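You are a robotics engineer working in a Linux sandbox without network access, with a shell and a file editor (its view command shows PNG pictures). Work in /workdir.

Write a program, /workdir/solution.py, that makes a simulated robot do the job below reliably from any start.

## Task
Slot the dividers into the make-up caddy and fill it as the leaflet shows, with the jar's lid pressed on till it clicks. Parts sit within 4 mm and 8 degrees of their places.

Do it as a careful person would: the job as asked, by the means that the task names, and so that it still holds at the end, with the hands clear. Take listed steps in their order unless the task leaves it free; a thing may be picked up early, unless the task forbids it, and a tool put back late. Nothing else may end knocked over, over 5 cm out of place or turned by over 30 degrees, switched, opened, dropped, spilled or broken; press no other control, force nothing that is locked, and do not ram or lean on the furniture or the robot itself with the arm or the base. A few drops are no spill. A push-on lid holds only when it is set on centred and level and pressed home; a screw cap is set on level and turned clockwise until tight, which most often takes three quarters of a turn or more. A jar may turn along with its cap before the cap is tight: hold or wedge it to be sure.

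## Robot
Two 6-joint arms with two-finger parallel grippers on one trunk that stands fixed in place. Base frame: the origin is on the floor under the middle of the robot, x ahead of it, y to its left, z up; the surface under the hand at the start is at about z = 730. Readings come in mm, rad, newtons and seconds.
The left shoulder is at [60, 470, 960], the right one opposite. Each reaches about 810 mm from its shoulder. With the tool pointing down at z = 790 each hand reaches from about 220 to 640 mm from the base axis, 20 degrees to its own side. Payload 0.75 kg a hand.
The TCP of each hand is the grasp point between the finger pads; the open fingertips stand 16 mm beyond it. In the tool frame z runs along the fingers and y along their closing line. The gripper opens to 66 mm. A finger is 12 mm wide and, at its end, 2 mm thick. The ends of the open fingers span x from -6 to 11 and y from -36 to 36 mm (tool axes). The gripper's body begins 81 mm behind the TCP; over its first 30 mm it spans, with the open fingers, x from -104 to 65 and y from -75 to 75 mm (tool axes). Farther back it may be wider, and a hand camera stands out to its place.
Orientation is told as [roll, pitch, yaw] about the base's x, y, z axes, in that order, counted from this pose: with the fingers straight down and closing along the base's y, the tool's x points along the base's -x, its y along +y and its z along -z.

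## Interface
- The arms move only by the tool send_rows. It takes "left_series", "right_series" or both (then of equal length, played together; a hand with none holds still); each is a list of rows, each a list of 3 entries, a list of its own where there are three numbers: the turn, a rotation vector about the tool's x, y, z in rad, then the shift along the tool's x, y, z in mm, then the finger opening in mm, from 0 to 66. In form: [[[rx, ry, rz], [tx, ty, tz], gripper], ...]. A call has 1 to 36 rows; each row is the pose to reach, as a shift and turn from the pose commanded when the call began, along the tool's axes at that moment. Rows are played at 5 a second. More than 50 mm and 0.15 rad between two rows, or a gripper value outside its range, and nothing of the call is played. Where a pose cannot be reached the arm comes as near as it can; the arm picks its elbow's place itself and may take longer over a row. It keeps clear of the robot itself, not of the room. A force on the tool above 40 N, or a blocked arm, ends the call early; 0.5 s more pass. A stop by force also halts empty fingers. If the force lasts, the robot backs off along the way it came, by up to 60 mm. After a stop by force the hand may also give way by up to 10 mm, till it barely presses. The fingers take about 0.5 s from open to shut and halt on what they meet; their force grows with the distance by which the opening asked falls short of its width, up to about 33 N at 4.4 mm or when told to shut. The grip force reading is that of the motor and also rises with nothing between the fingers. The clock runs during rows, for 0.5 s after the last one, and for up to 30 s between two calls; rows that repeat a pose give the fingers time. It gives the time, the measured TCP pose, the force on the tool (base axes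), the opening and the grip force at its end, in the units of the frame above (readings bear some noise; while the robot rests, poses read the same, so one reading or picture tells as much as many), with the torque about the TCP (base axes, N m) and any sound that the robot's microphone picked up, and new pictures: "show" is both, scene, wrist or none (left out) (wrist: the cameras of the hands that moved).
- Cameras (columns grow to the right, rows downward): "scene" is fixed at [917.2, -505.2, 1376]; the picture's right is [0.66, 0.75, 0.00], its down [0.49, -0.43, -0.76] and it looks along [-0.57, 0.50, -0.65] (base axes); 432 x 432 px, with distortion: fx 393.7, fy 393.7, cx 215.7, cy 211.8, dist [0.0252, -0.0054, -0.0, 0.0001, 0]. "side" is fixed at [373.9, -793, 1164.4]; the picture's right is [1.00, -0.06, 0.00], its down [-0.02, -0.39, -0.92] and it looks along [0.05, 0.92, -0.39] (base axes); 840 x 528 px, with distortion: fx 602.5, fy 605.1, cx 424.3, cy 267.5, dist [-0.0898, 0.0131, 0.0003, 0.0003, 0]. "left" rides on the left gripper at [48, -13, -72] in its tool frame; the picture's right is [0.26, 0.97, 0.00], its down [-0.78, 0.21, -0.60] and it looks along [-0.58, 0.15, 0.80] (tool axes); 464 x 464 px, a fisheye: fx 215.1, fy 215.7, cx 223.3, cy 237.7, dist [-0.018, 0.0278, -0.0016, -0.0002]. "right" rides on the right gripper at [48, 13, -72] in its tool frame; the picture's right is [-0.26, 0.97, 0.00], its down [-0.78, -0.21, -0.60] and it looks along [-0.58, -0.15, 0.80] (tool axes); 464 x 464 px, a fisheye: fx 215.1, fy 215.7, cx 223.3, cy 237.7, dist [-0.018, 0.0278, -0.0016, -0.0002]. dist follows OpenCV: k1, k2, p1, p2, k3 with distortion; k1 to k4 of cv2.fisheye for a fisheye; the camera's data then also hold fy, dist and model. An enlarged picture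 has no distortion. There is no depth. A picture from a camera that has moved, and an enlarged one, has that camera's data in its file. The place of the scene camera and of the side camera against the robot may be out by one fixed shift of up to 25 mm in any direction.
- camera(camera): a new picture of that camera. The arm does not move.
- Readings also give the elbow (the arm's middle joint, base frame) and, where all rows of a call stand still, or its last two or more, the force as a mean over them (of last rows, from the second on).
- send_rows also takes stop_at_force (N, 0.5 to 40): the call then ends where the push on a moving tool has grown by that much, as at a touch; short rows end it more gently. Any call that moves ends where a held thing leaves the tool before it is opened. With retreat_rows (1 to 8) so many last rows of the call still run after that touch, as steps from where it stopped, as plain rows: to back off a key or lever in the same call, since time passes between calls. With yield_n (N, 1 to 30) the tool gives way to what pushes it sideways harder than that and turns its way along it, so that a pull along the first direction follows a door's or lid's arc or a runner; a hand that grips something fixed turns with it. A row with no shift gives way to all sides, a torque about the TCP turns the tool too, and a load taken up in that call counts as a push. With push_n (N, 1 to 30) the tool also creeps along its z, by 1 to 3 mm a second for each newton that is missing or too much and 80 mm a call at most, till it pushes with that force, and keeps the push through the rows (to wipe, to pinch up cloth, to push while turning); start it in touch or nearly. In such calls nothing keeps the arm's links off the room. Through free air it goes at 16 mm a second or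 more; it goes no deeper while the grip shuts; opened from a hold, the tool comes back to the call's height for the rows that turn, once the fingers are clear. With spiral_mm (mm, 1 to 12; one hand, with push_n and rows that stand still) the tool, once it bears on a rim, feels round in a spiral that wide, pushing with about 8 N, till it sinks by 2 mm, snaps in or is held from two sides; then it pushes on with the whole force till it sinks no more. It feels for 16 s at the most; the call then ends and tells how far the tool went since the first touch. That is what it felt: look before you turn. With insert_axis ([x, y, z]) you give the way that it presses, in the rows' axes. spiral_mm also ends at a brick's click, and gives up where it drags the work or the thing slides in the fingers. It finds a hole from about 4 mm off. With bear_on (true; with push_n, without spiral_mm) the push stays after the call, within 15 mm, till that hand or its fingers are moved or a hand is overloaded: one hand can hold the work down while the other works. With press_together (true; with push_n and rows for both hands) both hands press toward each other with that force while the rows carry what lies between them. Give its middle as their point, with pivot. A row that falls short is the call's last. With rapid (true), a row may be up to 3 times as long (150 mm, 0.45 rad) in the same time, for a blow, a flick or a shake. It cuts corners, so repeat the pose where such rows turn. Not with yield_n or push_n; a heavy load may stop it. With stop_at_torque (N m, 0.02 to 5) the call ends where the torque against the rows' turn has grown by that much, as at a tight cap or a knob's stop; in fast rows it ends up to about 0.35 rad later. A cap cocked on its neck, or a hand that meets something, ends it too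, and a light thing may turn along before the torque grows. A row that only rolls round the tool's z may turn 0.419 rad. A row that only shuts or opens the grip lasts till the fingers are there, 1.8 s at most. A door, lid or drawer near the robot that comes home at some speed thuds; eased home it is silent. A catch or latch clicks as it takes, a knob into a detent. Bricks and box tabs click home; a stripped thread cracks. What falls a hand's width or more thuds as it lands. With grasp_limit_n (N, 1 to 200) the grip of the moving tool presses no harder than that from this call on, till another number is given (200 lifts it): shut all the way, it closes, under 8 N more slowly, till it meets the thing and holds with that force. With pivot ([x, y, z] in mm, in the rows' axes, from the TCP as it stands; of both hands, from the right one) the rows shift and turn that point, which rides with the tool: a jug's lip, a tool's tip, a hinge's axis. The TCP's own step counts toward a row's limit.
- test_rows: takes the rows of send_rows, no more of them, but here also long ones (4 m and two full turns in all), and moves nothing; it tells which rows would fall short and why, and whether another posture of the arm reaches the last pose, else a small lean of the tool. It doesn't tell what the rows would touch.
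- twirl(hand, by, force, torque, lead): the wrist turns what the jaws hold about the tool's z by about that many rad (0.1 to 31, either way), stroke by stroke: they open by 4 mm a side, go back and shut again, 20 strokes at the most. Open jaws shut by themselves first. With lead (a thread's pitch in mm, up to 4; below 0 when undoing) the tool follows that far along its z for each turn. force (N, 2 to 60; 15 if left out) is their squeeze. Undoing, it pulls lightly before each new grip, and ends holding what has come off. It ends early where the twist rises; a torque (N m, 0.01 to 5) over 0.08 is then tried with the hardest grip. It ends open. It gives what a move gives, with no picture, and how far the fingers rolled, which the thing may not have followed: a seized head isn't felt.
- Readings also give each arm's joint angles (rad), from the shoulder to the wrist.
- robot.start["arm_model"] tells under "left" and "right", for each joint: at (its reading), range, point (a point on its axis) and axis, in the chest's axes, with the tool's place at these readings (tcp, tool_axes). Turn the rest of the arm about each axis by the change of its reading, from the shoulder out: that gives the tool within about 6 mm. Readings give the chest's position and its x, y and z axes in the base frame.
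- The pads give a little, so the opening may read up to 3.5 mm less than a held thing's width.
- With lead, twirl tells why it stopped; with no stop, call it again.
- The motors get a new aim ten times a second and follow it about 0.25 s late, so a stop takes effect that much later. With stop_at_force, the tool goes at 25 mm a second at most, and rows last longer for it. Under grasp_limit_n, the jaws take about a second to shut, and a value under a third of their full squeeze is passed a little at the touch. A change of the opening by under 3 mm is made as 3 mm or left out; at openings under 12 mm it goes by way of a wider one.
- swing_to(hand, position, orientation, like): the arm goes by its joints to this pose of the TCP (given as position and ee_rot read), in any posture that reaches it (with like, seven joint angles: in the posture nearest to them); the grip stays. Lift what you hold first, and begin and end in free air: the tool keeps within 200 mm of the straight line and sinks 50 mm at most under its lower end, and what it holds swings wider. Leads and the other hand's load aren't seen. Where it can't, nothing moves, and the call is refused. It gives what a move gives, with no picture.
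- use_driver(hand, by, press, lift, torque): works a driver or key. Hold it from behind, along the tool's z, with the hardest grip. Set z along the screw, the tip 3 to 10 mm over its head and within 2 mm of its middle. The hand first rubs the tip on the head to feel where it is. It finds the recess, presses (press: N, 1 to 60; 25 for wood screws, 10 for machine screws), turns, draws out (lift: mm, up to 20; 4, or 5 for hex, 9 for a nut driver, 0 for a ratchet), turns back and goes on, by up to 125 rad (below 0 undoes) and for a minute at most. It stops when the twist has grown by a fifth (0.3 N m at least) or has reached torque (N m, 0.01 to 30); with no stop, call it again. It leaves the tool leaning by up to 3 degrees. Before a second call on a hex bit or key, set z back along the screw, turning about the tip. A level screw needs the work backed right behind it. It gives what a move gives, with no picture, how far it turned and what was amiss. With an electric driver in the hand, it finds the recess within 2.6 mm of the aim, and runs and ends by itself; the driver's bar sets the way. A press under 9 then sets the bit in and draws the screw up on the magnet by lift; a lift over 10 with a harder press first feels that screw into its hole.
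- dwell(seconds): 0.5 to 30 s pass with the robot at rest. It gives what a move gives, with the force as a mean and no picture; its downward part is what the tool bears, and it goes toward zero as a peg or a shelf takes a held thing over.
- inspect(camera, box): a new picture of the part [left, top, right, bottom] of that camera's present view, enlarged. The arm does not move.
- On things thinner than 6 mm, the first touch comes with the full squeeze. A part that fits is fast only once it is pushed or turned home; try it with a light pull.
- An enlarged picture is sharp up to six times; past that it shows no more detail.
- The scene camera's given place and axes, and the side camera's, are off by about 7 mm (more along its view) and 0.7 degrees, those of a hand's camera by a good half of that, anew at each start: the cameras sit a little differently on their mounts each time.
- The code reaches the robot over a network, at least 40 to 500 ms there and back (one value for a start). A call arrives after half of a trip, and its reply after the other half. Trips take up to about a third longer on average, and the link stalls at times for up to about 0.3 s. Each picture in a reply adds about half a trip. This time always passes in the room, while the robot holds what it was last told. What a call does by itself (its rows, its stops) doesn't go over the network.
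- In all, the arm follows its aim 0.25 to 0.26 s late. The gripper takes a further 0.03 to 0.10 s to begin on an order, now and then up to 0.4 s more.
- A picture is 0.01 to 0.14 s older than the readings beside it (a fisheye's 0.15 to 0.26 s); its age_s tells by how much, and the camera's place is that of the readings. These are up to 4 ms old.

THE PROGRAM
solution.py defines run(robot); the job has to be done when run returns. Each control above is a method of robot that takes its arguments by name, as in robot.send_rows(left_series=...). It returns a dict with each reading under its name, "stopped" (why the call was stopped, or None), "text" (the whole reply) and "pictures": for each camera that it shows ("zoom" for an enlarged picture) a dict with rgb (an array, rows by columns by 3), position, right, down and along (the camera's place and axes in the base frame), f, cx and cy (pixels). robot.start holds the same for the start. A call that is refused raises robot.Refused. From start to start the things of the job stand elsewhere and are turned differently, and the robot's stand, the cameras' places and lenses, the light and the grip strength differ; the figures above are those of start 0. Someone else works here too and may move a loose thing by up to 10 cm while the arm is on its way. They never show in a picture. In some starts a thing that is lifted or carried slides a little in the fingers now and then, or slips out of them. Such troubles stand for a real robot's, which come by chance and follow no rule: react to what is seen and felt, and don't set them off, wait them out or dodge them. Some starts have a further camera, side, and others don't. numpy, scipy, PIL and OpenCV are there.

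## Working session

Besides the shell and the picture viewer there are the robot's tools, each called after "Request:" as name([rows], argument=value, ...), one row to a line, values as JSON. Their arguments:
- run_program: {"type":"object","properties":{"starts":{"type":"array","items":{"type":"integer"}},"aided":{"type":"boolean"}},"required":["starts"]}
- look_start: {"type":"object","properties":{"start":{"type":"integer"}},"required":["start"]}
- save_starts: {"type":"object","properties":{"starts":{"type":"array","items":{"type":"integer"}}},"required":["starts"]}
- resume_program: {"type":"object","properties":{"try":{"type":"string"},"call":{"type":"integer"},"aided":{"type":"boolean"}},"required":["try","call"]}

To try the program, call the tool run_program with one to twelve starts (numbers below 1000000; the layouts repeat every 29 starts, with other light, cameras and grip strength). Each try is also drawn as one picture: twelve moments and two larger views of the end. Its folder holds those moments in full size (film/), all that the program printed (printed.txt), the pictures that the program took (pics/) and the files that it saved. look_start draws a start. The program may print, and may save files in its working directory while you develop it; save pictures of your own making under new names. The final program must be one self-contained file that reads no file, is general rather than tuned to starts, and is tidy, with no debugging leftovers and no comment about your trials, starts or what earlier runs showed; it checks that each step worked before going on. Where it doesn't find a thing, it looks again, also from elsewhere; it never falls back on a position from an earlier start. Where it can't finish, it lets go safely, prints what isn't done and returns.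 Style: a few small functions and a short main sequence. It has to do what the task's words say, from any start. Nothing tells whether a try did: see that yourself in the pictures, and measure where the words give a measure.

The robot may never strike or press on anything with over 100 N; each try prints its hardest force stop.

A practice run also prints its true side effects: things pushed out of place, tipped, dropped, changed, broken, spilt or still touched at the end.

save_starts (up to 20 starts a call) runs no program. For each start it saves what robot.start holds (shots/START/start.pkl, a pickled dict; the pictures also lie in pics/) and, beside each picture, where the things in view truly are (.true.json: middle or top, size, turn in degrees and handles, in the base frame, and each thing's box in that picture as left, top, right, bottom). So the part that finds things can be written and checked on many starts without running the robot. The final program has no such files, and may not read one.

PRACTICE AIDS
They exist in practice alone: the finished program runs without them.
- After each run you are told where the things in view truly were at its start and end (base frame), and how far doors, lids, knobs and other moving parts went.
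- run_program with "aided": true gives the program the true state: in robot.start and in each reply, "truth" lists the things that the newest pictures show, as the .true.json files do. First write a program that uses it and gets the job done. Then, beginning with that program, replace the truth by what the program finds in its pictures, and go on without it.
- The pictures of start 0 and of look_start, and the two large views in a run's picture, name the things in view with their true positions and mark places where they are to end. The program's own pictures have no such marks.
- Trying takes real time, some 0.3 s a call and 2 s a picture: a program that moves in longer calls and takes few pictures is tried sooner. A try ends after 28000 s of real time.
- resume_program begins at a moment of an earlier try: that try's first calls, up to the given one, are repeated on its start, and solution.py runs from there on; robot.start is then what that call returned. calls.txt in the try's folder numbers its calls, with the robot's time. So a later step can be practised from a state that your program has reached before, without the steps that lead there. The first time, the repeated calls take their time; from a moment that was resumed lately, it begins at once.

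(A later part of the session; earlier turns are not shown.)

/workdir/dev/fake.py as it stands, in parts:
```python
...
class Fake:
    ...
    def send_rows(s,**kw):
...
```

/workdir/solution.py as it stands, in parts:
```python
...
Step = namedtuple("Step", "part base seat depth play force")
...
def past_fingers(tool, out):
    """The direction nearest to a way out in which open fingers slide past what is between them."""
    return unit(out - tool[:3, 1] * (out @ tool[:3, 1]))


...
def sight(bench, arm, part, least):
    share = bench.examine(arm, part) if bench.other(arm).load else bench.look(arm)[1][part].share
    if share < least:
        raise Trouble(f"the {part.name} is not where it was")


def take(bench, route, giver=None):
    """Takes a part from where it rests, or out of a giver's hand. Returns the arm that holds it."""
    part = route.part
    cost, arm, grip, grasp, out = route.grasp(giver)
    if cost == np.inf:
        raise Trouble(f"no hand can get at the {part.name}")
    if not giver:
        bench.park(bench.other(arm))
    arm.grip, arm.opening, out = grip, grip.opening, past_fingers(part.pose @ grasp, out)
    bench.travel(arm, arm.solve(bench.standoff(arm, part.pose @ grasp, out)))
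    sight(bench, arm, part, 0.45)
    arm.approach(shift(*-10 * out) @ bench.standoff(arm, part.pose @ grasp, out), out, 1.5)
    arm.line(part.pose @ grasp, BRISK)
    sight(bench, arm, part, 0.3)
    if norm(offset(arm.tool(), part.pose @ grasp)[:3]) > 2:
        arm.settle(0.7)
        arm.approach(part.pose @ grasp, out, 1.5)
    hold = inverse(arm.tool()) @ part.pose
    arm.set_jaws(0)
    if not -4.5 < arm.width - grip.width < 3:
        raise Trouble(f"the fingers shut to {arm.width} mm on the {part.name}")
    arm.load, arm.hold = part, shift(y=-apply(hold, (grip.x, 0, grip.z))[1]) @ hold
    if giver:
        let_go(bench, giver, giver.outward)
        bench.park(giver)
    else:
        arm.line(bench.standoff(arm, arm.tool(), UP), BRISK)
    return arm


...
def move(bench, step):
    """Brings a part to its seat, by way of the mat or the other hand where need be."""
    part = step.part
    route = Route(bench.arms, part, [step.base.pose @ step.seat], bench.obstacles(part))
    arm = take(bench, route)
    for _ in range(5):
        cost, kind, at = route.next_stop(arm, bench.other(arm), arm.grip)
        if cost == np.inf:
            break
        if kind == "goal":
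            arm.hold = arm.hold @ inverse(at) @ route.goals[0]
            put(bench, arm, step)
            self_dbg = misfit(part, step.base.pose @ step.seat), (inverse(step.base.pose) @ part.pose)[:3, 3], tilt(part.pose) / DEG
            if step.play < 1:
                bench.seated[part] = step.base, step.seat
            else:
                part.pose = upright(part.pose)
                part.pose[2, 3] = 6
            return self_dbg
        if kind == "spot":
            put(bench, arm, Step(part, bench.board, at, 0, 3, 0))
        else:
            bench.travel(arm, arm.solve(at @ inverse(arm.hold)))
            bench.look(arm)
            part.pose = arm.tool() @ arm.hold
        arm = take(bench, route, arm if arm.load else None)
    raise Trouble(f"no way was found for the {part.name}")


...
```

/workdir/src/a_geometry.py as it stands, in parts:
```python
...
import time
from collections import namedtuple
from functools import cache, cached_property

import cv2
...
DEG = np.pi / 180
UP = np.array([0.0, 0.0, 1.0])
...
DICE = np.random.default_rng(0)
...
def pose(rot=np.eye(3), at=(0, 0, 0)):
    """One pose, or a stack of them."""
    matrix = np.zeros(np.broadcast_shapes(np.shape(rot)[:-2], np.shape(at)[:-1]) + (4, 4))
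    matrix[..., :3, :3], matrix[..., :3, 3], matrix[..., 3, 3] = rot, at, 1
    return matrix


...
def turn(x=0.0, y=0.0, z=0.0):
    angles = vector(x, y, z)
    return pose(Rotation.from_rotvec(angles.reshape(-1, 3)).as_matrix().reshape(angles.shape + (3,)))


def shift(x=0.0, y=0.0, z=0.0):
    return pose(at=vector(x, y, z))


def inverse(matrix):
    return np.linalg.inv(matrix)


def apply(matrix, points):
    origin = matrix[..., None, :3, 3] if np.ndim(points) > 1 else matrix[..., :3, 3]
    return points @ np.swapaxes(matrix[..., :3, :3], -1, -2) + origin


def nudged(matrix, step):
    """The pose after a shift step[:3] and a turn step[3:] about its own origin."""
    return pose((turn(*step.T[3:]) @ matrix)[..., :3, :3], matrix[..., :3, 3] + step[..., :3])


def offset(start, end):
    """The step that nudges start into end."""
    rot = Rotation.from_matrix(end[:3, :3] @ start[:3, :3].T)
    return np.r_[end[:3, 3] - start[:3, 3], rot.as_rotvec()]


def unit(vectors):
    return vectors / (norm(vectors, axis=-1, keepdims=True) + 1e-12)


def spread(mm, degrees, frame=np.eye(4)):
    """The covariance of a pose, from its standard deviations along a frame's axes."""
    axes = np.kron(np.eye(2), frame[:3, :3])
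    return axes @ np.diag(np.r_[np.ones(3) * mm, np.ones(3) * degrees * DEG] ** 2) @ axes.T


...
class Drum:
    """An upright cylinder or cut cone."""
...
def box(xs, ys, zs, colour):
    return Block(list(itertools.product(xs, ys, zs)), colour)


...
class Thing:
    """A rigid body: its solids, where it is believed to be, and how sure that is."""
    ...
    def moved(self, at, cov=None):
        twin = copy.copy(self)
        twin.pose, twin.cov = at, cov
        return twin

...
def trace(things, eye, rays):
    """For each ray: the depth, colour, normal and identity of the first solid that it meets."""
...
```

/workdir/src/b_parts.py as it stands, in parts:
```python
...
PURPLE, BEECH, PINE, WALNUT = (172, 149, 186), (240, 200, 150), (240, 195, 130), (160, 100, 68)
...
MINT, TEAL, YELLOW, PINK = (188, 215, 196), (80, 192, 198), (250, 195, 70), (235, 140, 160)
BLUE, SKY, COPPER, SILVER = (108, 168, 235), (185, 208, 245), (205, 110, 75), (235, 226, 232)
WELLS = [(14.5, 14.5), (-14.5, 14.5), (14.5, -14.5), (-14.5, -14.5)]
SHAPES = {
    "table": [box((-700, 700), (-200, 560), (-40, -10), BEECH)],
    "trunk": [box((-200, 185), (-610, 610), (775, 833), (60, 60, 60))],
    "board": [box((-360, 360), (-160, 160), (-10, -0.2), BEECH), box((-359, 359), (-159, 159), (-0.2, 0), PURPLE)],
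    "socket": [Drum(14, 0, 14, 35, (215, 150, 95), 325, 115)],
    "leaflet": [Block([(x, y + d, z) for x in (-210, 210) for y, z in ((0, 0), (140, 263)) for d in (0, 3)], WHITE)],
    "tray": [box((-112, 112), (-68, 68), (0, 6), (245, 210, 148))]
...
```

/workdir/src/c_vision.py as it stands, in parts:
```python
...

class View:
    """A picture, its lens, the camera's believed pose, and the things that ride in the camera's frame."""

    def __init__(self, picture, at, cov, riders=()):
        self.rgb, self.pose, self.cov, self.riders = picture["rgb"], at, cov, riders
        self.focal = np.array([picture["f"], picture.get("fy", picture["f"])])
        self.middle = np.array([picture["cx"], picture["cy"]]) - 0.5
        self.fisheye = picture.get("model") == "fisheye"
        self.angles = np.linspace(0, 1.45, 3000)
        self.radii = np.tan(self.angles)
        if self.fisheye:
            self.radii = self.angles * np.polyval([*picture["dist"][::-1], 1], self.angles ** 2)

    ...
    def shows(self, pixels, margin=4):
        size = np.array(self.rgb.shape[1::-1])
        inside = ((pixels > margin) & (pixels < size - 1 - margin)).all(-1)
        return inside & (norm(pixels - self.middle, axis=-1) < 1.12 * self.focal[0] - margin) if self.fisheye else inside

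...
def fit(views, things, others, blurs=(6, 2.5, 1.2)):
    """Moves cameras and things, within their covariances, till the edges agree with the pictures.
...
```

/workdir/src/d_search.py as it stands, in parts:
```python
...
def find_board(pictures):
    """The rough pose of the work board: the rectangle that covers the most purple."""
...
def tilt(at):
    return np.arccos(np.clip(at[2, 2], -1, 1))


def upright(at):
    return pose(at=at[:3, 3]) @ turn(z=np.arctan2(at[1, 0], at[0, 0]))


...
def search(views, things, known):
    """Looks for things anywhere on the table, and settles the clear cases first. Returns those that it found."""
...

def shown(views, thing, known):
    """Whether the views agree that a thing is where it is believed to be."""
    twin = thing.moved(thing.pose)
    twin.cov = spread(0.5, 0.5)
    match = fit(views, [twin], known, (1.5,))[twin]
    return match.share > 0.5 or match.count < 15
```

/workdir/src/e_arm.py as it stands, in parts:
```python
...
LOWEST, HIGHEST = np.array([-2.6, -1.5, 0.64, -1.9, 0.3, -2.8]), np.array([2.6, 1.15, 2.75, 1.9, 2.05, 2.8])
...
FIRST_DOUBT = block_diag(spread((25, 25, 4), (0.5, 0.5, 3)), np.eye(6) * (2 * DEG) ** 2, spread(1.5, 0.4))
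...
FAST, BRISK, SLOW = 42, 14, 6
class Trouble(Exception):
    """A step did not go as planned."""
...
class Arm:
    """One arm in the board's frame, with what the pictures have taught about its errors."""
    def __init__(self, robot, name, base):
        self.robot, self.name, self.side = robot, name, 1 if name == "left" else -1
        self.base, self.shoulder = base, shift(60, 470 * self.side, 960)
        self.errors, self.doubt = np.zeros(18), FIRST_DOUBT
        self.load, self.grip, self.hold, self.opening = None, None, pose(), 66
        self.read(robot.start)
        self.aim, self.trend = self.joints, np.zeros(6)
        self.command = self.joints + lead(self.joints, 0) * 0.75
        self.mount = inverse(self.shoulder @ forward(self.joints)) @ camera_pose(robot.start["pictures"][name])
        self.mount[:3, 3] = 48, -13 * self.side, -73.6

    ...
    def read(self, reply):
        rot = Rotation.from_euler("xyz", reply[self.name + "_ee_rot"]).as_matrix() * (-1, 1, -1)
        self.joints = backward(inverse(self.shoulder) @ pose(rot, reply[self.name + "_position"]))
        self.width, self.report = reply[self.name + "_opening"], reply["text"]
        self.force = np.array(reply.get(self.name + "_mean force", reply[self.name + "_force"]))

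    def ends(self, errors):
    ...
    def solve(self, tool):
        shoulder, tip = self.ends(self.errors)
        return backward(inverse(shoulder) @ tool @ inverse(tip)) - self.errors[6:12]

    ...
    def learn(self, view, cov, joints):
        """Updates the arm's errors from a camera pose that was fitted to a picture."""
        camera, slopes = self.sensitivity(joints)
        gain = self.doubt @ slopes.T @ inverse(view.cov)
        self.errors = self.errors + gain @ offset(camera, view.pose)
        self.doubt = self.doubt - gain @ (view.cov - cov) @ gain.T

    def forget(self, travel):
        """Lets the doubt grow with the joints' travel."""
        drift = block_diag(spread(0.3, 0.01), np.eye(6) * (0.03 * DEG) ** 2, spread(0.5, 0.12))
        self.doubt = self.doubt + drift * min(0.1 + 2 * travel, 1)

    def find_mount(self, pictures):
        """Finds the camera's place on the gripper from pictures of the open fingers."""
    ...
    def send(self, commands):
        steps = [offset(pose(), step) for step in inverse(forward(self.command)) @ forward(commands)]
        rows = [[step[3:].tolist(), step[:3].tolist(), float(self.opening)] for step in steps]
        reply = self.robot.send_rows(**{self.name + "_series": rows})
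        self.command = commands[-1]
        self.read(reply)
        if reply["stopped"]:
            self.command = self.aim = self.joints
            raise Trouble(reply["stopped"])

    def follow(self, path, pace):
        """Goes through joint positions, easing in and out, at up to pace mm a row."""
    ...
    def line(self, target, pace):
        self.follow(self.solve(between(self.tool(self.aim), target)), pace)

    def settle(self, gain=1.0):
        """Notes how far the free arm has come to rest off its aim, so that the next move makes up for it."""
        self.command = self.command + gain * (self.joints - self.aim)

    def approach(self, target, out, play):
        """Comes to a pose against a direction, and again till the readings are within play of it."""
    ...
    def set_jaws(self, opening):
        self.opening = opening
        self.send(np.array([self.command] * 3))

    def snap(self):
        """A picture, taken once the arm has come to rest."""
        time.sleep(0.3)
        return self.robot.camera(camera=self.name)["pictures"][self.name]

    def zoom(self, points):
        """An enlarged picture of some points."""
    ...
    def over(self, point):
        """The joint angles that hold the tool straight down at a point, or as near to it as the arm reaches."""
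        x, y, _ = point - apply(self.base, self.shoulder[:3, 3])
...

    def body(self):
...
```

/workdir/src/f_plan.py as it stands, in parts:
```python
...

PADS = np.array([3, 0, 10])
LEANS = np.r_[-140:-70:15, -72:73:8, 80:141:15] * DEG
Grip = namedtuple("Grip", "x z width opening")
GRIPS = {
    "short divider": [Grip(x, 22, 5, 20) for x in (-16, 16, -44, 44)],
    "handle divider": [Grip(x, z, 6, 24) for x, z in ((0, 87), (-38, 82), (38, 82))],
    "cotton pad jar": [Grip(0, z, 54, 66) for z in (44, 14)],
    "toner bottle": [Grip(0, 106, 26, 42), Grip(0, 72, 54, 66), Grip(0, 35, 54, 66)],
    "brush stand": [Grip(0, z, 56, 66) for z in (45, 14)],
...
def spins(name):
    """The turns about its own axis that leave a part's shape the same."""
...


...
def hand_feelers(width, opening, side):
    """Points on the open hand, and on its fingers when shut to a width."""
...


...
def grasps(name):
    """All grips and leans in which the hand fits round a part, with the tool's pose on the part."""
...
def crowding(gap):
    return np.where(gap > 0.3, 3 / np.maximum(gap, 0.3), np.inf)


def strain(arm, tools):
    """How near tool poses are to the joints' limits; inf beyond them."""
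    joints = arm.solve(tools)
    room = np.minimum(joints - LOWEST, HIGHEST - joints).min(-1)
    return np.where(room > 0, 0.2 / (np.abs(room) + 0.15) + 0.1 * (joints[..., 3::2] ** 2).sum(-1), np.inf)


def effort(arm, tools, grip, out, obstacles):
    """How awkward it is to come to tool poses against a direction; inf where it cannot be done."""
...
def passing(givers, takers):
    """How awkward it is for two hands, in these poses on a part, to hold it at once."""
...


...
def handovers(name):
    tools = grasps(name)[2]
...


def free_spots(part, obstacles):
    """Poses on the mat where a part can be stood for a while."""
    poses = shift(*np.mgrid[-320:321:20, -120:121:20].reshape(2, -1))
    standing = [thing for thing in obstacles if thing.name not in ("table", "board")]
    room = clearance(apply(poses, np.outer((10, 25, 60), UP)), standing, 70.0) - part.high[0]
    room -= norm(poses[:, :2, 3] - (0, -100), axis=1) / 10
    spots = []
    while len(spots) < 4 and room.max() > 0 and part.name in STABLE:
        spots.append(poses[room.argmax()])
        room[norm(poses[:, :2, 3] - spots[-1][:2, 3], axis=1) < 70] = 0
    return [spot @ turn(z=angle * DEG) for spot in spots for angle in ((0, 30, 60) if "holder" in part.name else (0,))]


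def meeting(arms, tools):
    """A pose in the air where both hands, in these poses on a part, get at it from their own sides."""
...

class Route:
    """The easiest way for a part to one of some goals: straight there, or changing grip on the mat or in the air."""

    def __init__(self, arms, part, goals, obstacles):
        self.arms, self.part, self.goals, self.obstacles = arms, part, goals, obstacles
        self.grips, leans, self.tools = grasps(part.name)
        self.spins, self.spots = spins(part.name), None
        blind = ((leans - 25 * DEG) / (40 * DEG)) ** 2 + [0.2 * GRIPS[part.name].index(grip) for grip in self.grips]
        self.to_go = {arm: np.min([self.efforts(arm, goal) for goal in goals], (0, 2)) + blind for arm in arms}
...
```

View /workdir/view/a.png

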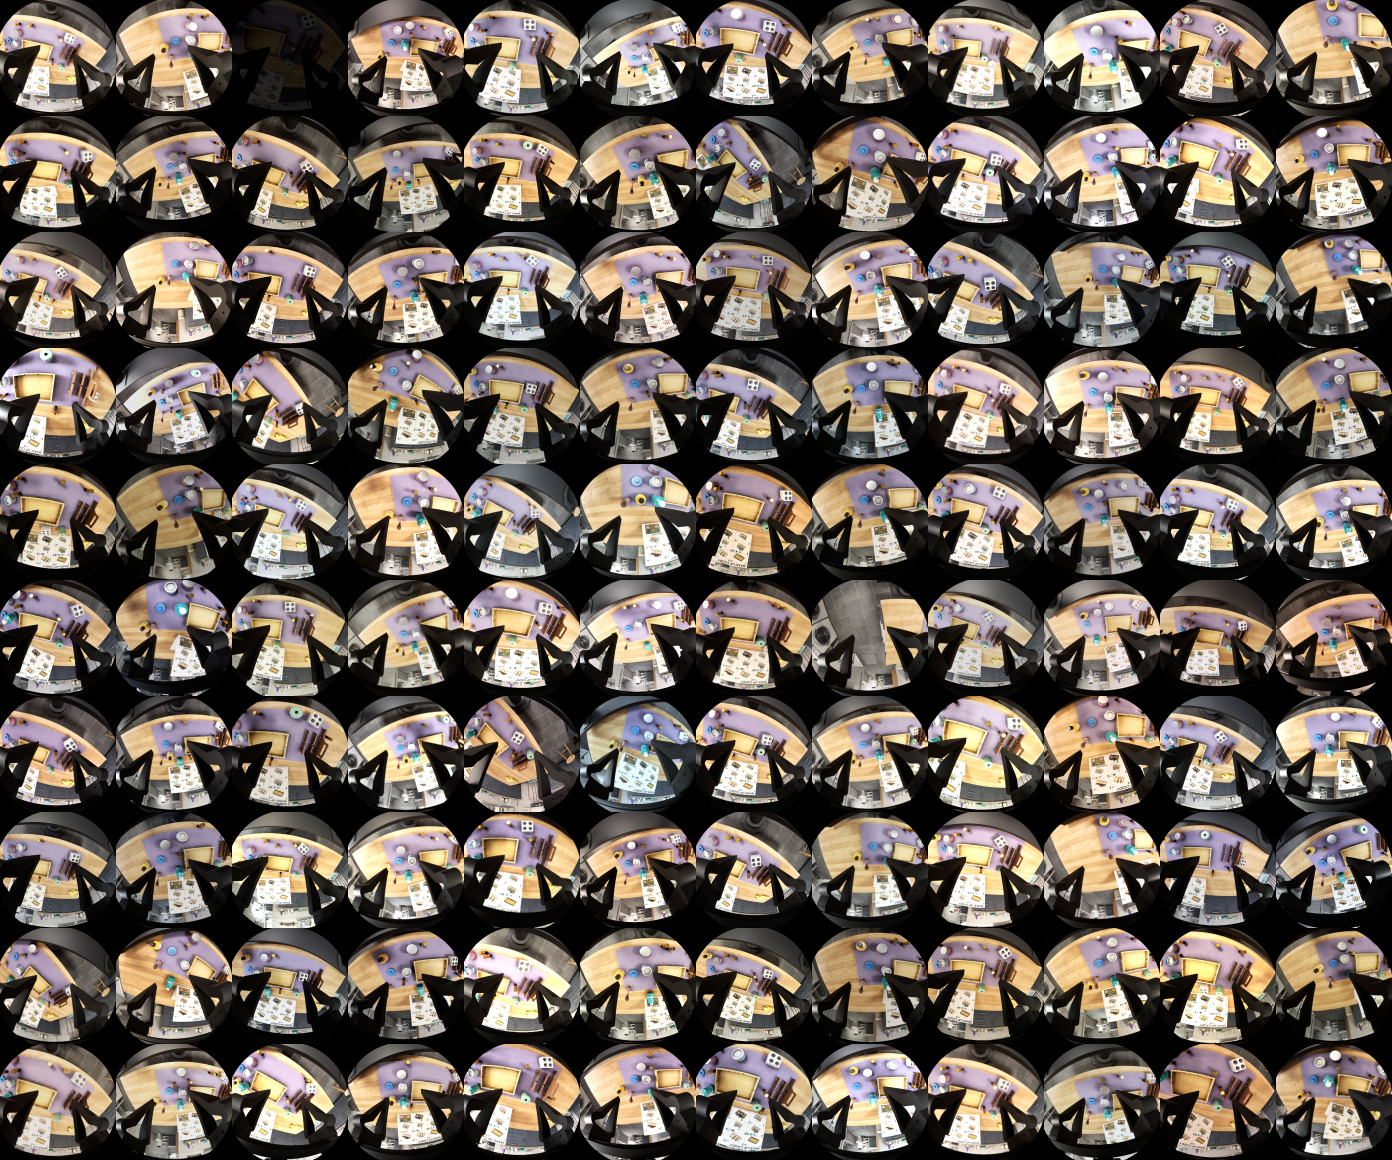

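```bash
cd /workdir; cp -r src /tmp/src_ctx4a; python - <<'E'
def sub(p,*pairs):
    p='src/'+p; s=open(p).read()
    for a,b in zip(pairs[::2],pairs[1::2]):
        assert s.count(a)==1,(p,a,s.count(a)); s=s.replace(a,b)
    open(p,'w').write(s)
open('dev/sub.py','w').write('''def sub(p,*pairs):
    p='/workdir/'+(p if '/' in p else 'src/'+p); s=open(p).read()
    for a,b in zip(pairs[::2],pairs[1::2]):
        assert s.count(a)==1,(p,a,s.count(a)); s=s.replace(a,b)
    open(p,'w').write(s)
''')
sub('a_geometry.py',"from collections import namedtuple\n","from collections import namedtuple\nfrom contextlib import suppress\n")
sub('b_parts.py',"box((-359, 359), (-159, 159), (-0.2, 0), PURPLE)]","box((-358, 358), (-158, 158), (-0.2, 0), PURPLE)]",
'''    "socket": [Drum(14, 0, 14, 35, (215, 150, 95), 325, 115)],
''','''    "socket": [Drum(14, 0, 14, 35, OAK, 325, 115)],
    "rack": [box((x + 3.2 * s, x + 9 * s), (y - 8, y + 8), (0, 12), OAK)
             for x in (-218, -268, -318) for y in (-55, 55) for s in (-1, 1)],
''',"BLUE, SKY, COPPER, SILVER = (108, 168, 235), (185, 208, 245), (205, 110, 75), (235, 226, 232)",
"BLUE, SKY, COPPER, SILVER, OAK = (108, 168, 235), (185, 208, 245), (205, 110, 75), (235, 226, 232), (215, 150, 95)")
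sub('c_vision.py','''class View:
''','''def brightened(rgb):
    gain = 225 / max(np.percentile(rgb[::4, ::4], 99), 10)
    return rgb if gain < 1.2 else cv2.bilateralFilter(cv2.convertScaleAbs(rgb, alpha=gain), 7, 9 * gain, 2)


class View:
''','= picture["rgb"], at, cov, riders','= brightened(picture["rgb"]), at, cov, riders')
sub('d_search.py','''def shown(views, thing, known):
    """Whether the views agree that a thing is where it is believed to be."""
    twin = thing.moved(thing.pose)
    twin.cov = spread(0.5, 0.5)
    match = fit(views, [twin], known, (1.5,))[twin]
    return match.share > 0.5 or match.count < 15
''','''def check(views, thing, at, known):
    """How well the views show a thing at a pose."""
    twin = thing.moved(at, spread(0.5, 0.5))
    return fit(views, [twin], known, (2, 1.2))[twin]
''')
sub('e_arm.py','''        self.load, self.grip, self.hold, self.opening = None, None, pose(), 66
''','''        self.load, self.grip, self.hold, self.opening, self.exit, self.clicked = None, None, pose(), 66, UP, False
''','''        self.width, self.report = reply[self.name + "_opening"], reply["text"]
        self.force = np.array(reply.get(self.name + "_mean force", reply[self.name + "_force"]))
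''','''        self.width, self.force = reply[self.name + "_opening"], reply[self.name + "_force"]
        self.clicked |= "snap" in reply["text"] or "click" in reply["text"]
''','''    def snap(self):
''','''    def grips(self):
        return -4.5 < self.width - self.grip.width < 3 and self.width > 2

    def snap(self):
''','''        reply = self.robot.send_rows(**{self.name + "_series": rows})
''','''        try:
            reply = self.robot.send_rows(**{self.name + "_series": rows})
        except self.robot.Refused as refusal:
            raise Trouble(refusal)
''')
sub('f_plan.py','''    return np.where(gap > 0.3, 3 / np.maximum(gap, 0.3), np.inf)''','''    return np.where(gap > -0.7, 3 / np.maximum(gap, 0.5) + 12 * (0.5 - gap).clip(0), np.inf)''',
'''    """How near tool poses are to the joints' limits; inf beyond them."""''','''    """How near tool poses are to full stretch and to the joints' limits; inf beyond them."""''',
'''    return np.where(room > 0, 0.2 / (np.abs(room) + 0.15) + 0.1 * (joints[..., 3::2] ** 2).sum(-1), np.inf)''',
'''    costs = 0.2 / (np.abs(room) + 0.15) + 0.1 * (joints[..., 3::2] ** 2).sum(-1) + 0.6 / joints[..., 2] ** 4
    return np.where(room > 0, costs, np.inf)''',
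'''    room = clearance(apply(poses, np.outer((10, 25, 60), UP)), standing, 70.0) - part.high[0]''',
'''    room = clearance(apply(poses, np.outer((8, 25, 60), UP)), standing, 70.0) - part.high[0]''')
s=open('src/f_plan.py').read(); s=s[:s.index('class Route:')]+'''class Step(namedtuple("Step", "part base seat stops play force", defaults=((0,), 3, 3))):
    """A part's seat on a base; the heights above it of the rim and of further checks; the play; the push home."""

    def goal(self, height=0):
        return shift(z=height) @ self.base.pose @ self.seat


class Route:
    """The easiest way for a step's part: straight to its seat, or changing grip on the mat or in the air."""

    def __init__(self, arms, step, obstacles):
        self.arms, self.step, self.part, self.obstacles = arms, step, step.part, obstacles
        self.grips, leans, self.tools = grasps(self.part.name)
        self.spins, self.spots = spins(self.part.name), None
        unhandy = ((leans - 25 * DEG) / (45 * DEG)) ** 2 + [
            0.2 * GRIPS[self.part.name].index(grip) + (grip.x / 25) ** 2 for grip in self.grips]
        self.to_go = {arm: self.efforts(arm, step.goal()).min(1) + unhandy for arm in arms}

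    def efforts(self, arm, at, out=UP, extra=()):
        """The effort of holding the part at a pose, by grasp and spin."""
        costs = []
        for grip in dict.fromkeys(self.grips):
            tools = at @ self.spins @ self.tools[[one is grip for one in self.grips], None]
            costs.append(effort(arm, tools.reshape(-1, 4, 4), grip, out, [*self.obstacles, *extra]))
        return np.concatenate(costs).reshape(-1, len(self.spins))

    def add_detours(self):
        poses = free_spots(self.part, self.obstacles)
        tables = [{arm: self.efforts(arm, at).min(1) for arm in self.arms} for at in poses]
        for arm, other in [self.arms, self.arms[::-1]] * 3:
            onward = [3 + min((table[taker] + self.to_go[taker]).min() for taker in self.arms) for table in tables]
            by_air = (handovers(self.part.name) + self.to_go[other]).min(1)
            self.to_go[arm] = np.min([self.to_go[arm], by_air] + [table[arm] + rest for table, rest in zip(tables, onward)], 0)
        self.spots = list(zip(poses, onward))

    def choose(self, offers):
        """The cheapest offer. Detours are weighed only if the straight way is hard."""
        best = min(offers(), key=lambda offer: offer[0])
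        if self.spots is None and best[0] > 6:
            self.add_detours()
            return self.choose(offers)
        return best

    def grasp(self, giver=None):
        """The cost, arm, grip, tool pose on the part and way out for taking it, from a giver if there is one."""
        def offers():
            for arm in [arm for arm in self.arms if arm is not giver]:
                out, extra = (arm.outward, [giver.body()]) if giver else (UP, [])
                costs = self.efforts(arm, self.part.pose, out, extra) + self.to_go[arm][:, None]
                index, spin = np.unravel_index(costs.argmin(), costs.shape)
                yield costs.min(), arm, self.grips[index], self.spins[spin] @ self.tools[index], out
        return self.choose(offers)

    def next_stop(self, arm, other, toll):
        """The cost, kind and pose of the next stop for the part in an arm's hand. A detour costs a toll."""
        held = inverse(arm.hold)

        def offers():
            for at, onward in [(self.step.goal(), 0)] + [(at, rest + toll) for at, rest in self.spots or ()]:
                costs = effort(arm, at @ self.spins @ held, arm.grip, UP, self.obstacles)
                yield costs.min() + onward, "spot" if onward else "goal", at @ self.spins[costs.argmin()]
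            if self.spots is not None:
                takers = turn(z=np.arctan2(-held[0, 1], held[1, 1]) + [0, np.pi])[:, None] @ self.tools
                costs = passing(held, takers) + self.to_go[other]
                yield costs.min() + toll, "air", meeting((arm, other), (held, takers.reshape(-1, 4, 4)[costs.argmin()]))
        return self.choose(offers)


def rehearse(things, steps):
    """Twins of things, standing as they will after some steps."""
    scene = {thing: thing.moved(thing.pose) for thing in things}
    for step in steps:
        scene[step.part].pose = scene[step.base].pose @ step.seat
    return scene


def difficulty(arms, things, steps):
    """The cost of the last of some steps, once the others are done."""
    scene, last = rehearse(things, steps[:-1]), steps[-1]
    return Route(arms, last._replace(part=scene.pop(last.part), base=scene[last.base]), [*scene.values()]).grasp()[0]


def clearing(arms, things, board, steps):
    """Steps that first stand aside the parts that would be hard to get at, or in the way, when their turn comes."""
    asides = []
    for count, step in enumerate(steps, 1):
        cost = difficulty(arms, things, asides + steps[:count])
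        near = sorted((later.part for later in steps[count:]), key=lambda part: norm(part.centre() - step.part.centre()))
        for part in [step.part, *near[:2], step.part]:
            if cost < HARD or any(aside.part is part for aside in asides):
                continue
            for spot in free_spots(part, [*rehearse(things, asides).values()])[:1]:
                trial = asides + [Step(part, board, spot)]
                first, then = difficulty(arms, things, trial), difficulty(arms, things, trial + steps[:count])
                if first < np.inf and first + then <= cost:
                    asides, cost = trial, then
    return asides
'''
s=s.replace('PADS = np.array([3, 0, 10])\n','HARD = 9\nPADS = np.array([3, 0, 10])\n')
open('src/f_plan.py','w').write(s)
E
cat > src/g_bench.py <<'E'


# ---------------------------------------------------------------- the work bench

LOOKOUTS = np.array([(300, -50, 270), (330, 130, 240), (120, 120, 240), (100, -50, 240)])
WIDE = (14, 8, 4, 2, 1.2)
RACKED = [("short divider", shift(-218) @ turn(z=np.pi / 2)), ("short divider", shift(-268) @ turn(z=np.pi / 2)),
          ("handle divider", shift(-318) @ turn(z=np.pi / 2)), ("blusher brush", shift(325, 115))]
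LOOSE = ["toner bottle", "brush stand", "jar lid", "lipstick holder", "cotton pad jar", "cold cream jar",
         "cologne bottle"] + ["gold lipstick"] * 4


def leeway(thing):
    """How far a resting thing may lie from where it was last seen."""
    if tilt(thing.pose) > 4 * DEG:
        return spread((1.5, 1.5, 0.5), 1.5)
    size = {"board": 0.01, "socket": 0.01, "tray": 0.6}.get(thing.name, 1.5)
    return spread((size, size, 0.01), (0.01, 0.01, size / 2))


class Bench:
    """Both arms and all that stands on the table, in the board's frame."""

    def __init__(self, robot):
        pictures = list(robot.start["pictures"].values())
        base = inverse(find_board(pictures))
        self.arms = [Arm(robot, name, base) for name in ("left", "right")]
        self.scenery = [Thing(name, SHAPES[name]) for name in ("trunk", "leaflet", "table", "rack")]
        self.fixtures = [Thing(name, SHAPES[name]) for name in ("board", "tray", "socket")]
        (trunk, leaflet, *_), (self.board, self.tray, _) = self.scenery, self.fixtures
        trunk.pose, self.tray.pose = base, shift(y=45)
        self.lost = [leaflet] + [Thing(name, SHAPES[name]) for name in LOOSE]
        self.parts = [Thing(name, SHAPES[name], at) for name, at in RACKED] + self.lost[1:]
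        self.seated, self.haunts = {}, {}
        shots = [(arm, robot.start["pictures"][arm.name], arm.joints) for arm in self.arms] + self.tour()
        trunk.pose = inverse(find_board(pictures + [picture for _, picture, _ in shots]))
        for arm in self.arms:
            arm.base = trunk.pose
            arm.find_mount([picture for taker, picture, _ in shots if taker is arm])
        for arm, picture, joints in shots:
            arm.doubt = arm.doubt + FIRST_DOUBT / 10
            self.register(arm, picture, joints, WIDE)
        self.survey(shots)

    def known(self, things):
        """Those of some things that rest at a known place."""
        return [thing for thing in things if thing not in self.lost + [arm.load for arm in self.arms]]

    def obstacles(self, but=None):
        return [thing for thing in self.known(self.scenery + self.fixtures + self.parts) if thing is not but]

    def other(self, arm):
        return self.arms[arm is self.arms[0]]

    def carrier(self):
        return next((arm for arm in self.arms if arm.load), None)

    def register(self, arm, picture, joints, blurs=(7, 3, 1.2)):
        """Fits a picture's camera and the resting things that it shows. Returns the view and each thing's match."""
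        other, things = self.other(arm), self.known(self.fixtures + self.parts)
        cover = self.known(self.scenery) + [other.body()] + ([other.load.moved(other.tool() @ other.hold)] if other.load else [])
        for attempt in range(4):
            view, twins = arm.view(picture, joints), [thing.moved(thing.pose, leeway(thing)) for thing in things]
            view.pose = nudged(view.pose, DICE.multivariate_normal(np.zeros(6), view.cov) * (attempt > 1))
            matches = fit([view], twins, cover, WIDE if attempt else blurs)
            if matches[view].share > 0.55:
                arm.learn(view, matches[view].cov, joints)
                for thing, twin in zip(things, twins):
                    if matches[twin].share > 0.45 and matches[twin].count > 20:
                        thing.pose = twin.pose
                for part, step in self.seated.items():
                    part.pose = step.goal()
                view.cov = 4 * matches[view].cov
                break
            arm.forget(1)
        else:
            view = arm.view(picture, joints)
        return view, {thing: matches[twin] for thing, twin in zip(things, twins)}

    def tour(self):
        """Pictures from above the whole table, each time from somewhat different places."""
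        shots = []
        for arm in self.arms:
            self.park(self.other(arm))
            arm.opening = 0 if arm.load else 66
            for point in LOOKOUTS * (-arm.side, 1, 1) + DICE.uniform(-25, 25, (4, 3)) * (1, 1, 0):
                self.travel(arm, arm.over(point))
                shots.append((arm, arm.snap(), arm.joints))
        self.park(arm)
        return shots

    def survey(self, shots=None):
        """Checks that all parts are where they were, and looks for those that are not, in up to three tours."""
        views = []
        for _ in range(3):
            views = views[-4:]
            for arm, picture, joints in shots or self.tour():
                arm.forget(1)
                views.append(self.register(arm, picture, joints, (4, 2, 1.2))[0])
            for part in self.known(self.parts):
                match = check(views, part, part.pose, self.obstacles(part))
                if match.share < (0.3 if part in self.seated else 0.45) and match.count > 30:
                    self.lost.append(part)
            for part, at in [(part, at) for part in self.lost for at in self.haunts.get(part, ())]:
                if part in self.lost and check(views, part, at, self.obstacles()).share > 0.6:
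                    part.pose = at
                    self.lost.remove(part)
            for thing in search(views, self.lost, self.obstacles()) if self.lost else ():
                self.lost.remove(thing)
                self.seated.pop(thing, None)
            if not self.lost:
                return
            shots = None

    def look(self, arm):
        return self.register(arm, arm.snap(), arm.joints)

    def examine(self, arm, part):
        """Finds a part's whole pose, as seen from one arm and checked from the other, also where it has slid."""
        other, carrier, (own, _) = self.other(arm), self.carrier(), self.look(arm)
        tool = (carrier or arm).tool()
        start = tool @ carrier.hold if carrier else part.pose
        second, _ = self.register(other, other.zoom(part.moved(start).corners()), other.joints)
        second.cov, own.cov = second.cov + spread(0.3, 0.03), spread(1e-3, 1e-4)
        own.riders, second.riders, best = (), (), (-1, None, None)
        for slide in np.linspace(0, 1, 20)[:, None] ** 0.5 * DICE.normal(size=(20, 6)) * (6, 0, 8, 0, 0.3, 0):
            slid = tool @ nudged(shift(*PADS), slide) @ shift(*-PADS) @ inverse(tool) @ start
            twin = part.moved(slid, spread((2, 1, 2), (0.7, 3, 0.7), tool))
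            matches = fit([own, second], [twin], self.obstacles(part) + [arm.body(), other.body()], (8, 4, 2, 1.2))
            best = max(best, (matches[twin].share - 0.04 * slide.any(), twin.pose, matches), key=lambda option: option[0])
            if best[0] > 0.68:
                break
        self.dbg = [f"{m.share:.2f}/{m.count}" for m in best[2].values()], own, second, start
        if best[0] < 0.35:
            raise Trouble(f"the {part.name} cannot be made out")
        part.pose = best[1]
        if carrier:
            carrier.hold = inverse(tool) @ part.pose

    def watch(self, arm, tool):
        """Brings the other arm's camera to where it sees best this arm's load at a tool pose."""
        watcher, part = self.other(arm), arm.load.moved(tool @ arm.hold)
        x, y, _ = part.centre() - apply(watcher.base, watcher.shoulder[:3, 3])
        heading, lean = np.mgrid[-45:46:15, 30:61:15].reshape(2, -1) * DEG
        tools = (shift(*part.centre()) @ turn(z=np.arctan2(y, x) + heading) @ turn(y=-lean)
                 @ shift(z=220) @ turn(y=np.pi + 12 * DEG) @ shift(x=-30))
        watcher.opening, watcher.exit = 66, watcher.outward
        costs = strain(watcher, tools) + (35 - self.clearance(watcher, tools))
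        cover = self.obstacles() + [arm.body().moved(tool)]
        for index, eye in enumerate((tools @ watcher.mount)[:, :3, 3]):
            lines = apply(part.pose, part.feelers) - eye
            hidden = trace(cover, eye, unit(lines))[0] < norm(lines, axis=1)
            costs[index] += 4 * hidden.mean() - 1.5 * abs(unit(lines[0]) @ tool[:3, 1])
        self.travel(watcher, watcher.solve(tools[costs.argmin()]))
        self.look(watcher)

    def clearance(self, arm, tools):
        """How clear a hand and its load are of everything else at some tool poses."""
        points = hand_feelers(arm.opening, arm.opening, arm.side)
        if arm.load:
            points = np.vstack([hand_feelers(arm.grip.width, arm.grip.opening, arm.side), apply(arm.hold, arm.load.feelers)])
        other = self.other(arm)
        return clearance(apply(tools, points), self.obstacles() + [other.body()] + [other.load] * bool(other.load), 35.0)

    def travel(self, arm, goal):
        """Goes to some joint angles, on a way that is high enough to keep clear of everything."""
        ends, options = arm.tool(np.array([arm.aim, goal])), []
        for level in range(60, 341, 40):
            stops = [arm.aim, *arm.solve(shift(z=(level - ends[:, 2, 3]).clip(0)) @ ends).clip(LOWEST, HIGHEST), goal]
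            path = np.vstack([np.linspace(a, b, int(14 * np.abs(b - a).max()) + 2)[1:] for a, b in zip(stops, stops[1:])])
            options.append((((35 - self.clearance(arm, arm.tool(path))) ** 3).sum() + 2 * level, path))
        arm.follow(min(options, key=lambda option: option[0])[1], FAST)
        arm.settle()

    def park(self, arm):
        home = arm.over(LOOKOUTS[0] * (-arm.side, 1, 1) if arm.load else apply(arm.base, (300, 450 * arm.side, 1030)))
        if norm(home - arm.aim) > 0.3:
            self.travel(arm, home)

    def standoff(self, arm, tool, out):
        """The nearest pose along a way out at which the hand and its load are well clear."""
        tools = shift(*np.outer(out, np.arange(20, 141, 10))) @ tool
        return tools[np.r_[self.clearance(arm, tools[:-1]) > 16, True].argmax()]

    def retreat(self, arm):
        arm.line(self.standoff(arm, arm.tool(), arm.exit), BRISK)
E
cat > src/h_skills.py <<'E'


# ---------------------------------------------------------------- skills

def misfit(part, goal):
    """How far a part is from a pose: the largest shift of its lower corners, at the best of its spins."""
    corners = part.moved(pose()).corners().clip(max=(999, 999, 50))
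    if len(spins(part.name)) > 4:
        corners = corners * UP
    return norm(apply(part.pose, corners) - apply(goal @ spins(part.name), corners), axis=2).max(1).min()


def past_fingers(tool, out):
    """The direction nearest to a way out in which open fingers slide past what is between them."""
    return unit(out - tool[:3, 1] * (out @ tool[:3, 1]))


def let_go(bench, arm, out):
    arm.load, arm.exit = None, past_fingers(arm.tool(), out)
    arm.set_jaws(arm.grip.opening)
    bench.retreat(arm)


def sight(bench, arm, part, least):
    """Looks at the part that is to be taken, and returns how far it is from where it was expected."""
    expected = part.pose
    if bench.carrier():
        bench.examine(arm, part)
    elif bench.look(arm)[1][part].share < least:
        raise Trouble(f"the {part.name} is not where it was")
    return misfit(part, expected)


def reach(bench, route):
    """Brings open fingers round a part. Returns the arm."""
    part, giver = route.part, bench.carrier()
    for _ in range(3):
        cost, arm, grip, grasp, out = route.grasp(giver)
        if cost == np.inf:
            raise Trouble(f"no hand can get at the {part.name}")
        if not giver:
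            bench.park(bench.other(arm))
        arm.grip, arm.opening, arm.exit = grip, grip.opening, past_fingers(part.pose @ grasp, out)
        bench.travel(arm, arm.solve(bench.standoff(arm, part.pose @ grasp, arm.exit)))
        if sight(bench, arm, part, 0.4) < 6:
            break
    arm.approach(shift(*-10 * arm.exit) @ bench.standoff(arm, part.pose @ grasp, arm.exit), arm.exit, 1.5)
    arm.line(part.pose @ grasp, BRISK)
    sight(bench, arm, part, 0.25)
    if norm(offset(arm.tool(), part.pose @ grasp)[:3]) > 2:
        arm.settle(0.7)
        arm.approach(part.pose @ grasp, arm.exit, 1.5)
    return arm


def take(bench, route):
    """Takes hold of a part where it rests, or out of the other hand."""
    part, giver, arm = route.part, bench.carrier(), reach(bench, route)
    hold = inverse(arm.tool()) @ part.pose
    arm.set_jaws(0)
    if not arm.grips():
        raise Trouble(f"the fingers shut to {arm.width} mm on the {part.name}")
    arm.load, arm.exit, arm.hold = part, UP, shift(y=-apply(hold, (arm.grip.x, 0, arm.grip.z))[1]) @ hold
    if giver:
        let_go(bench, giver, giver.outward)
        bench.park(giver)
    else:
        bench.haunts[part] = part.pose, route.step.goal()


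def lower(arm, target, force, clicks=False):
    """Lowers the load to a pose, and pushes harder, up to a force, till it is there or has clicked."""
    tool, arm.clicked = target @ inverse(arm.hold), False
    arm.line(tool, SLOW)
    for push in range(3, force + 1, 3):
        if arm.force[2] > 33 or (arm.clicked if clicks else arm.tool()[2, 3] < tool[2, 3] + 2):
            break
        arm.push(push)


def enter(bench, arm, step):
    """Lines the load up over its seat and feeds it in. Returns whether it got past the rim."""
    rim, *stops = step.stops
    arm.approach(step.goal(rim + 3) @ inverse(arm.hold), UP, 2)
    bench.examine(arm, step.part)
    if misfit(step.part, step.goal(rim + 3)) > step.play:
        arm.approach(step.goal(rim + 3) @ inverse(arm.hold), UP, step.play)
    for height in stops:
        lower(arm, step.goal(height), min(step.force, 6))
        bench.examine(arm, step.part)
        if misfit(step.part, step.goal(height - 1)) > 4 + step.play:
            return False
        arm.settle(0.5)
    return True


def press_home(bench, arm, step):
    """Takes the load down to the bottom of its seat. Returns whether it is seen, or for the lid heard, to be home."""
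    clicks = step.part.name == "jar lid"
    for _ in range(1 if clicks else 2):
        lower(arm, step.goal(-1), step.force, clicks)
        arm.push(0)
        bench.examine(arm, step.part)
        if arm.clicked if clicks else (step.part.corners() - step.part.moved(step.goal()).corners())[:, 2].mean() < 1.5:
            return True
    return False


def centre(bench, arm, place):
    """Slides the seated load, and with it what it sits in, to its very place."""
    for _ in range(4):
        if misfit(arm.load, place) < 1.8:
            return
        arm.settle(0.7)
        arm.line(shift(*(place - arm.load.pose)[:3, 3]) @ arm.tool(), SLOW)
        bench.examine(arm, arm.load)


def put(bench, arm, step):
    """Feeds the load into its seat, and tries afresh where it catches."""
    for _ in range(6):
        if enter(bench, arm, step) and press_home(bench, arm, step):
            return
        arm.line(step.goal(step.stops[0] + 10) @ inverse(arm.hold), BRISK)
        arm.settle()
    raise Trouble(f"the {step.part.name} does not go into its place")


def leave(bench, arm, step):
    """Lets go of a seated part and checks that it has stayed."""
    let_go(bench, arm, UP)
    bench.examine(arm, step.part)
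    if misfit(step.part, step.goal()) > 2.5 + step.play:
        raise Trouble(f"the {step.part.name} has not stayed in its place")
    middle = shift(*step.part.middle)
    step.part.pose = upright(step.part.pose @ middle) @ inverse(middle)
    step.part.pose[2, 3] = step.goal()[2, 3]


def carry(bench, route):
    """Brings the load into its seat, by way of the mat or the other hand where need be."""
    part = route.part
    bench.retreat(bench.carrier())
    for leg in range(8):
        arm = bench.carrier()
        cost, kind, at = route.next_stop(arm, bench.other(arm), 3 * leg)
        if cost == np.inf:
            break
        bench.park(bench.other(arm))
        if kind == "air":
            bench.travel(arm, arm.solve(at @ inverse(arm.hold)))
            bench.look(arm)
            part.pose = arm.tool() @ arm.hold
            take(bench, route)
            continue
        step = route.step if kind == "goal" else Step(part, bench.board, at)
        arm.hold = arm.hold @ inverse(at) @ step.goal()
        at_rim = step.goal(step.stops[0]) @ inverse(arm.hold)
        bench.travel(arm, arm.solve(bench.standoff(arm, at_rim, UP)))
        bench.watch(arm, at_rim)
        bench.examine(arm, part)
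        if norm(offset(at_rim, step.goal(step.stops[0]) @ inverse(arm.hold))[:3]) > 5:
            continue
        put(bench, arm, step)
        if kind == "goal":
            return
        leave(bench, arm, step)
        take(bench, route)
        bench.retreat(bench.carrier())
    raise Trouble(f"no way was found for the {part.name}")


def move(bench, step, place):
    """Does one step. A part that is in its seat already is only pressed home and centred."""
    part = step.part
    if {part, step.base} & set(bench.lost):
        raise Trouble(f"the {part.name} or its place is not to be seen")
    route = Route(bench.arms, step, bench.obstacles(part))
    if not bench.carrier():
        take(bench, route)
    sunk = misfit(part, step.goal()) < 15 and abs((part.pose - step.goal())[2, 3]) < 3
    if sunk:
        bench.watch(bench.carrier(), bench.carrier().tool())
    else:
        carry(bench, route)
    centre(bench, bench.carrier(), place())
    leave(bench, bench.carrier(), step)
E
```

```text
(no output)
```

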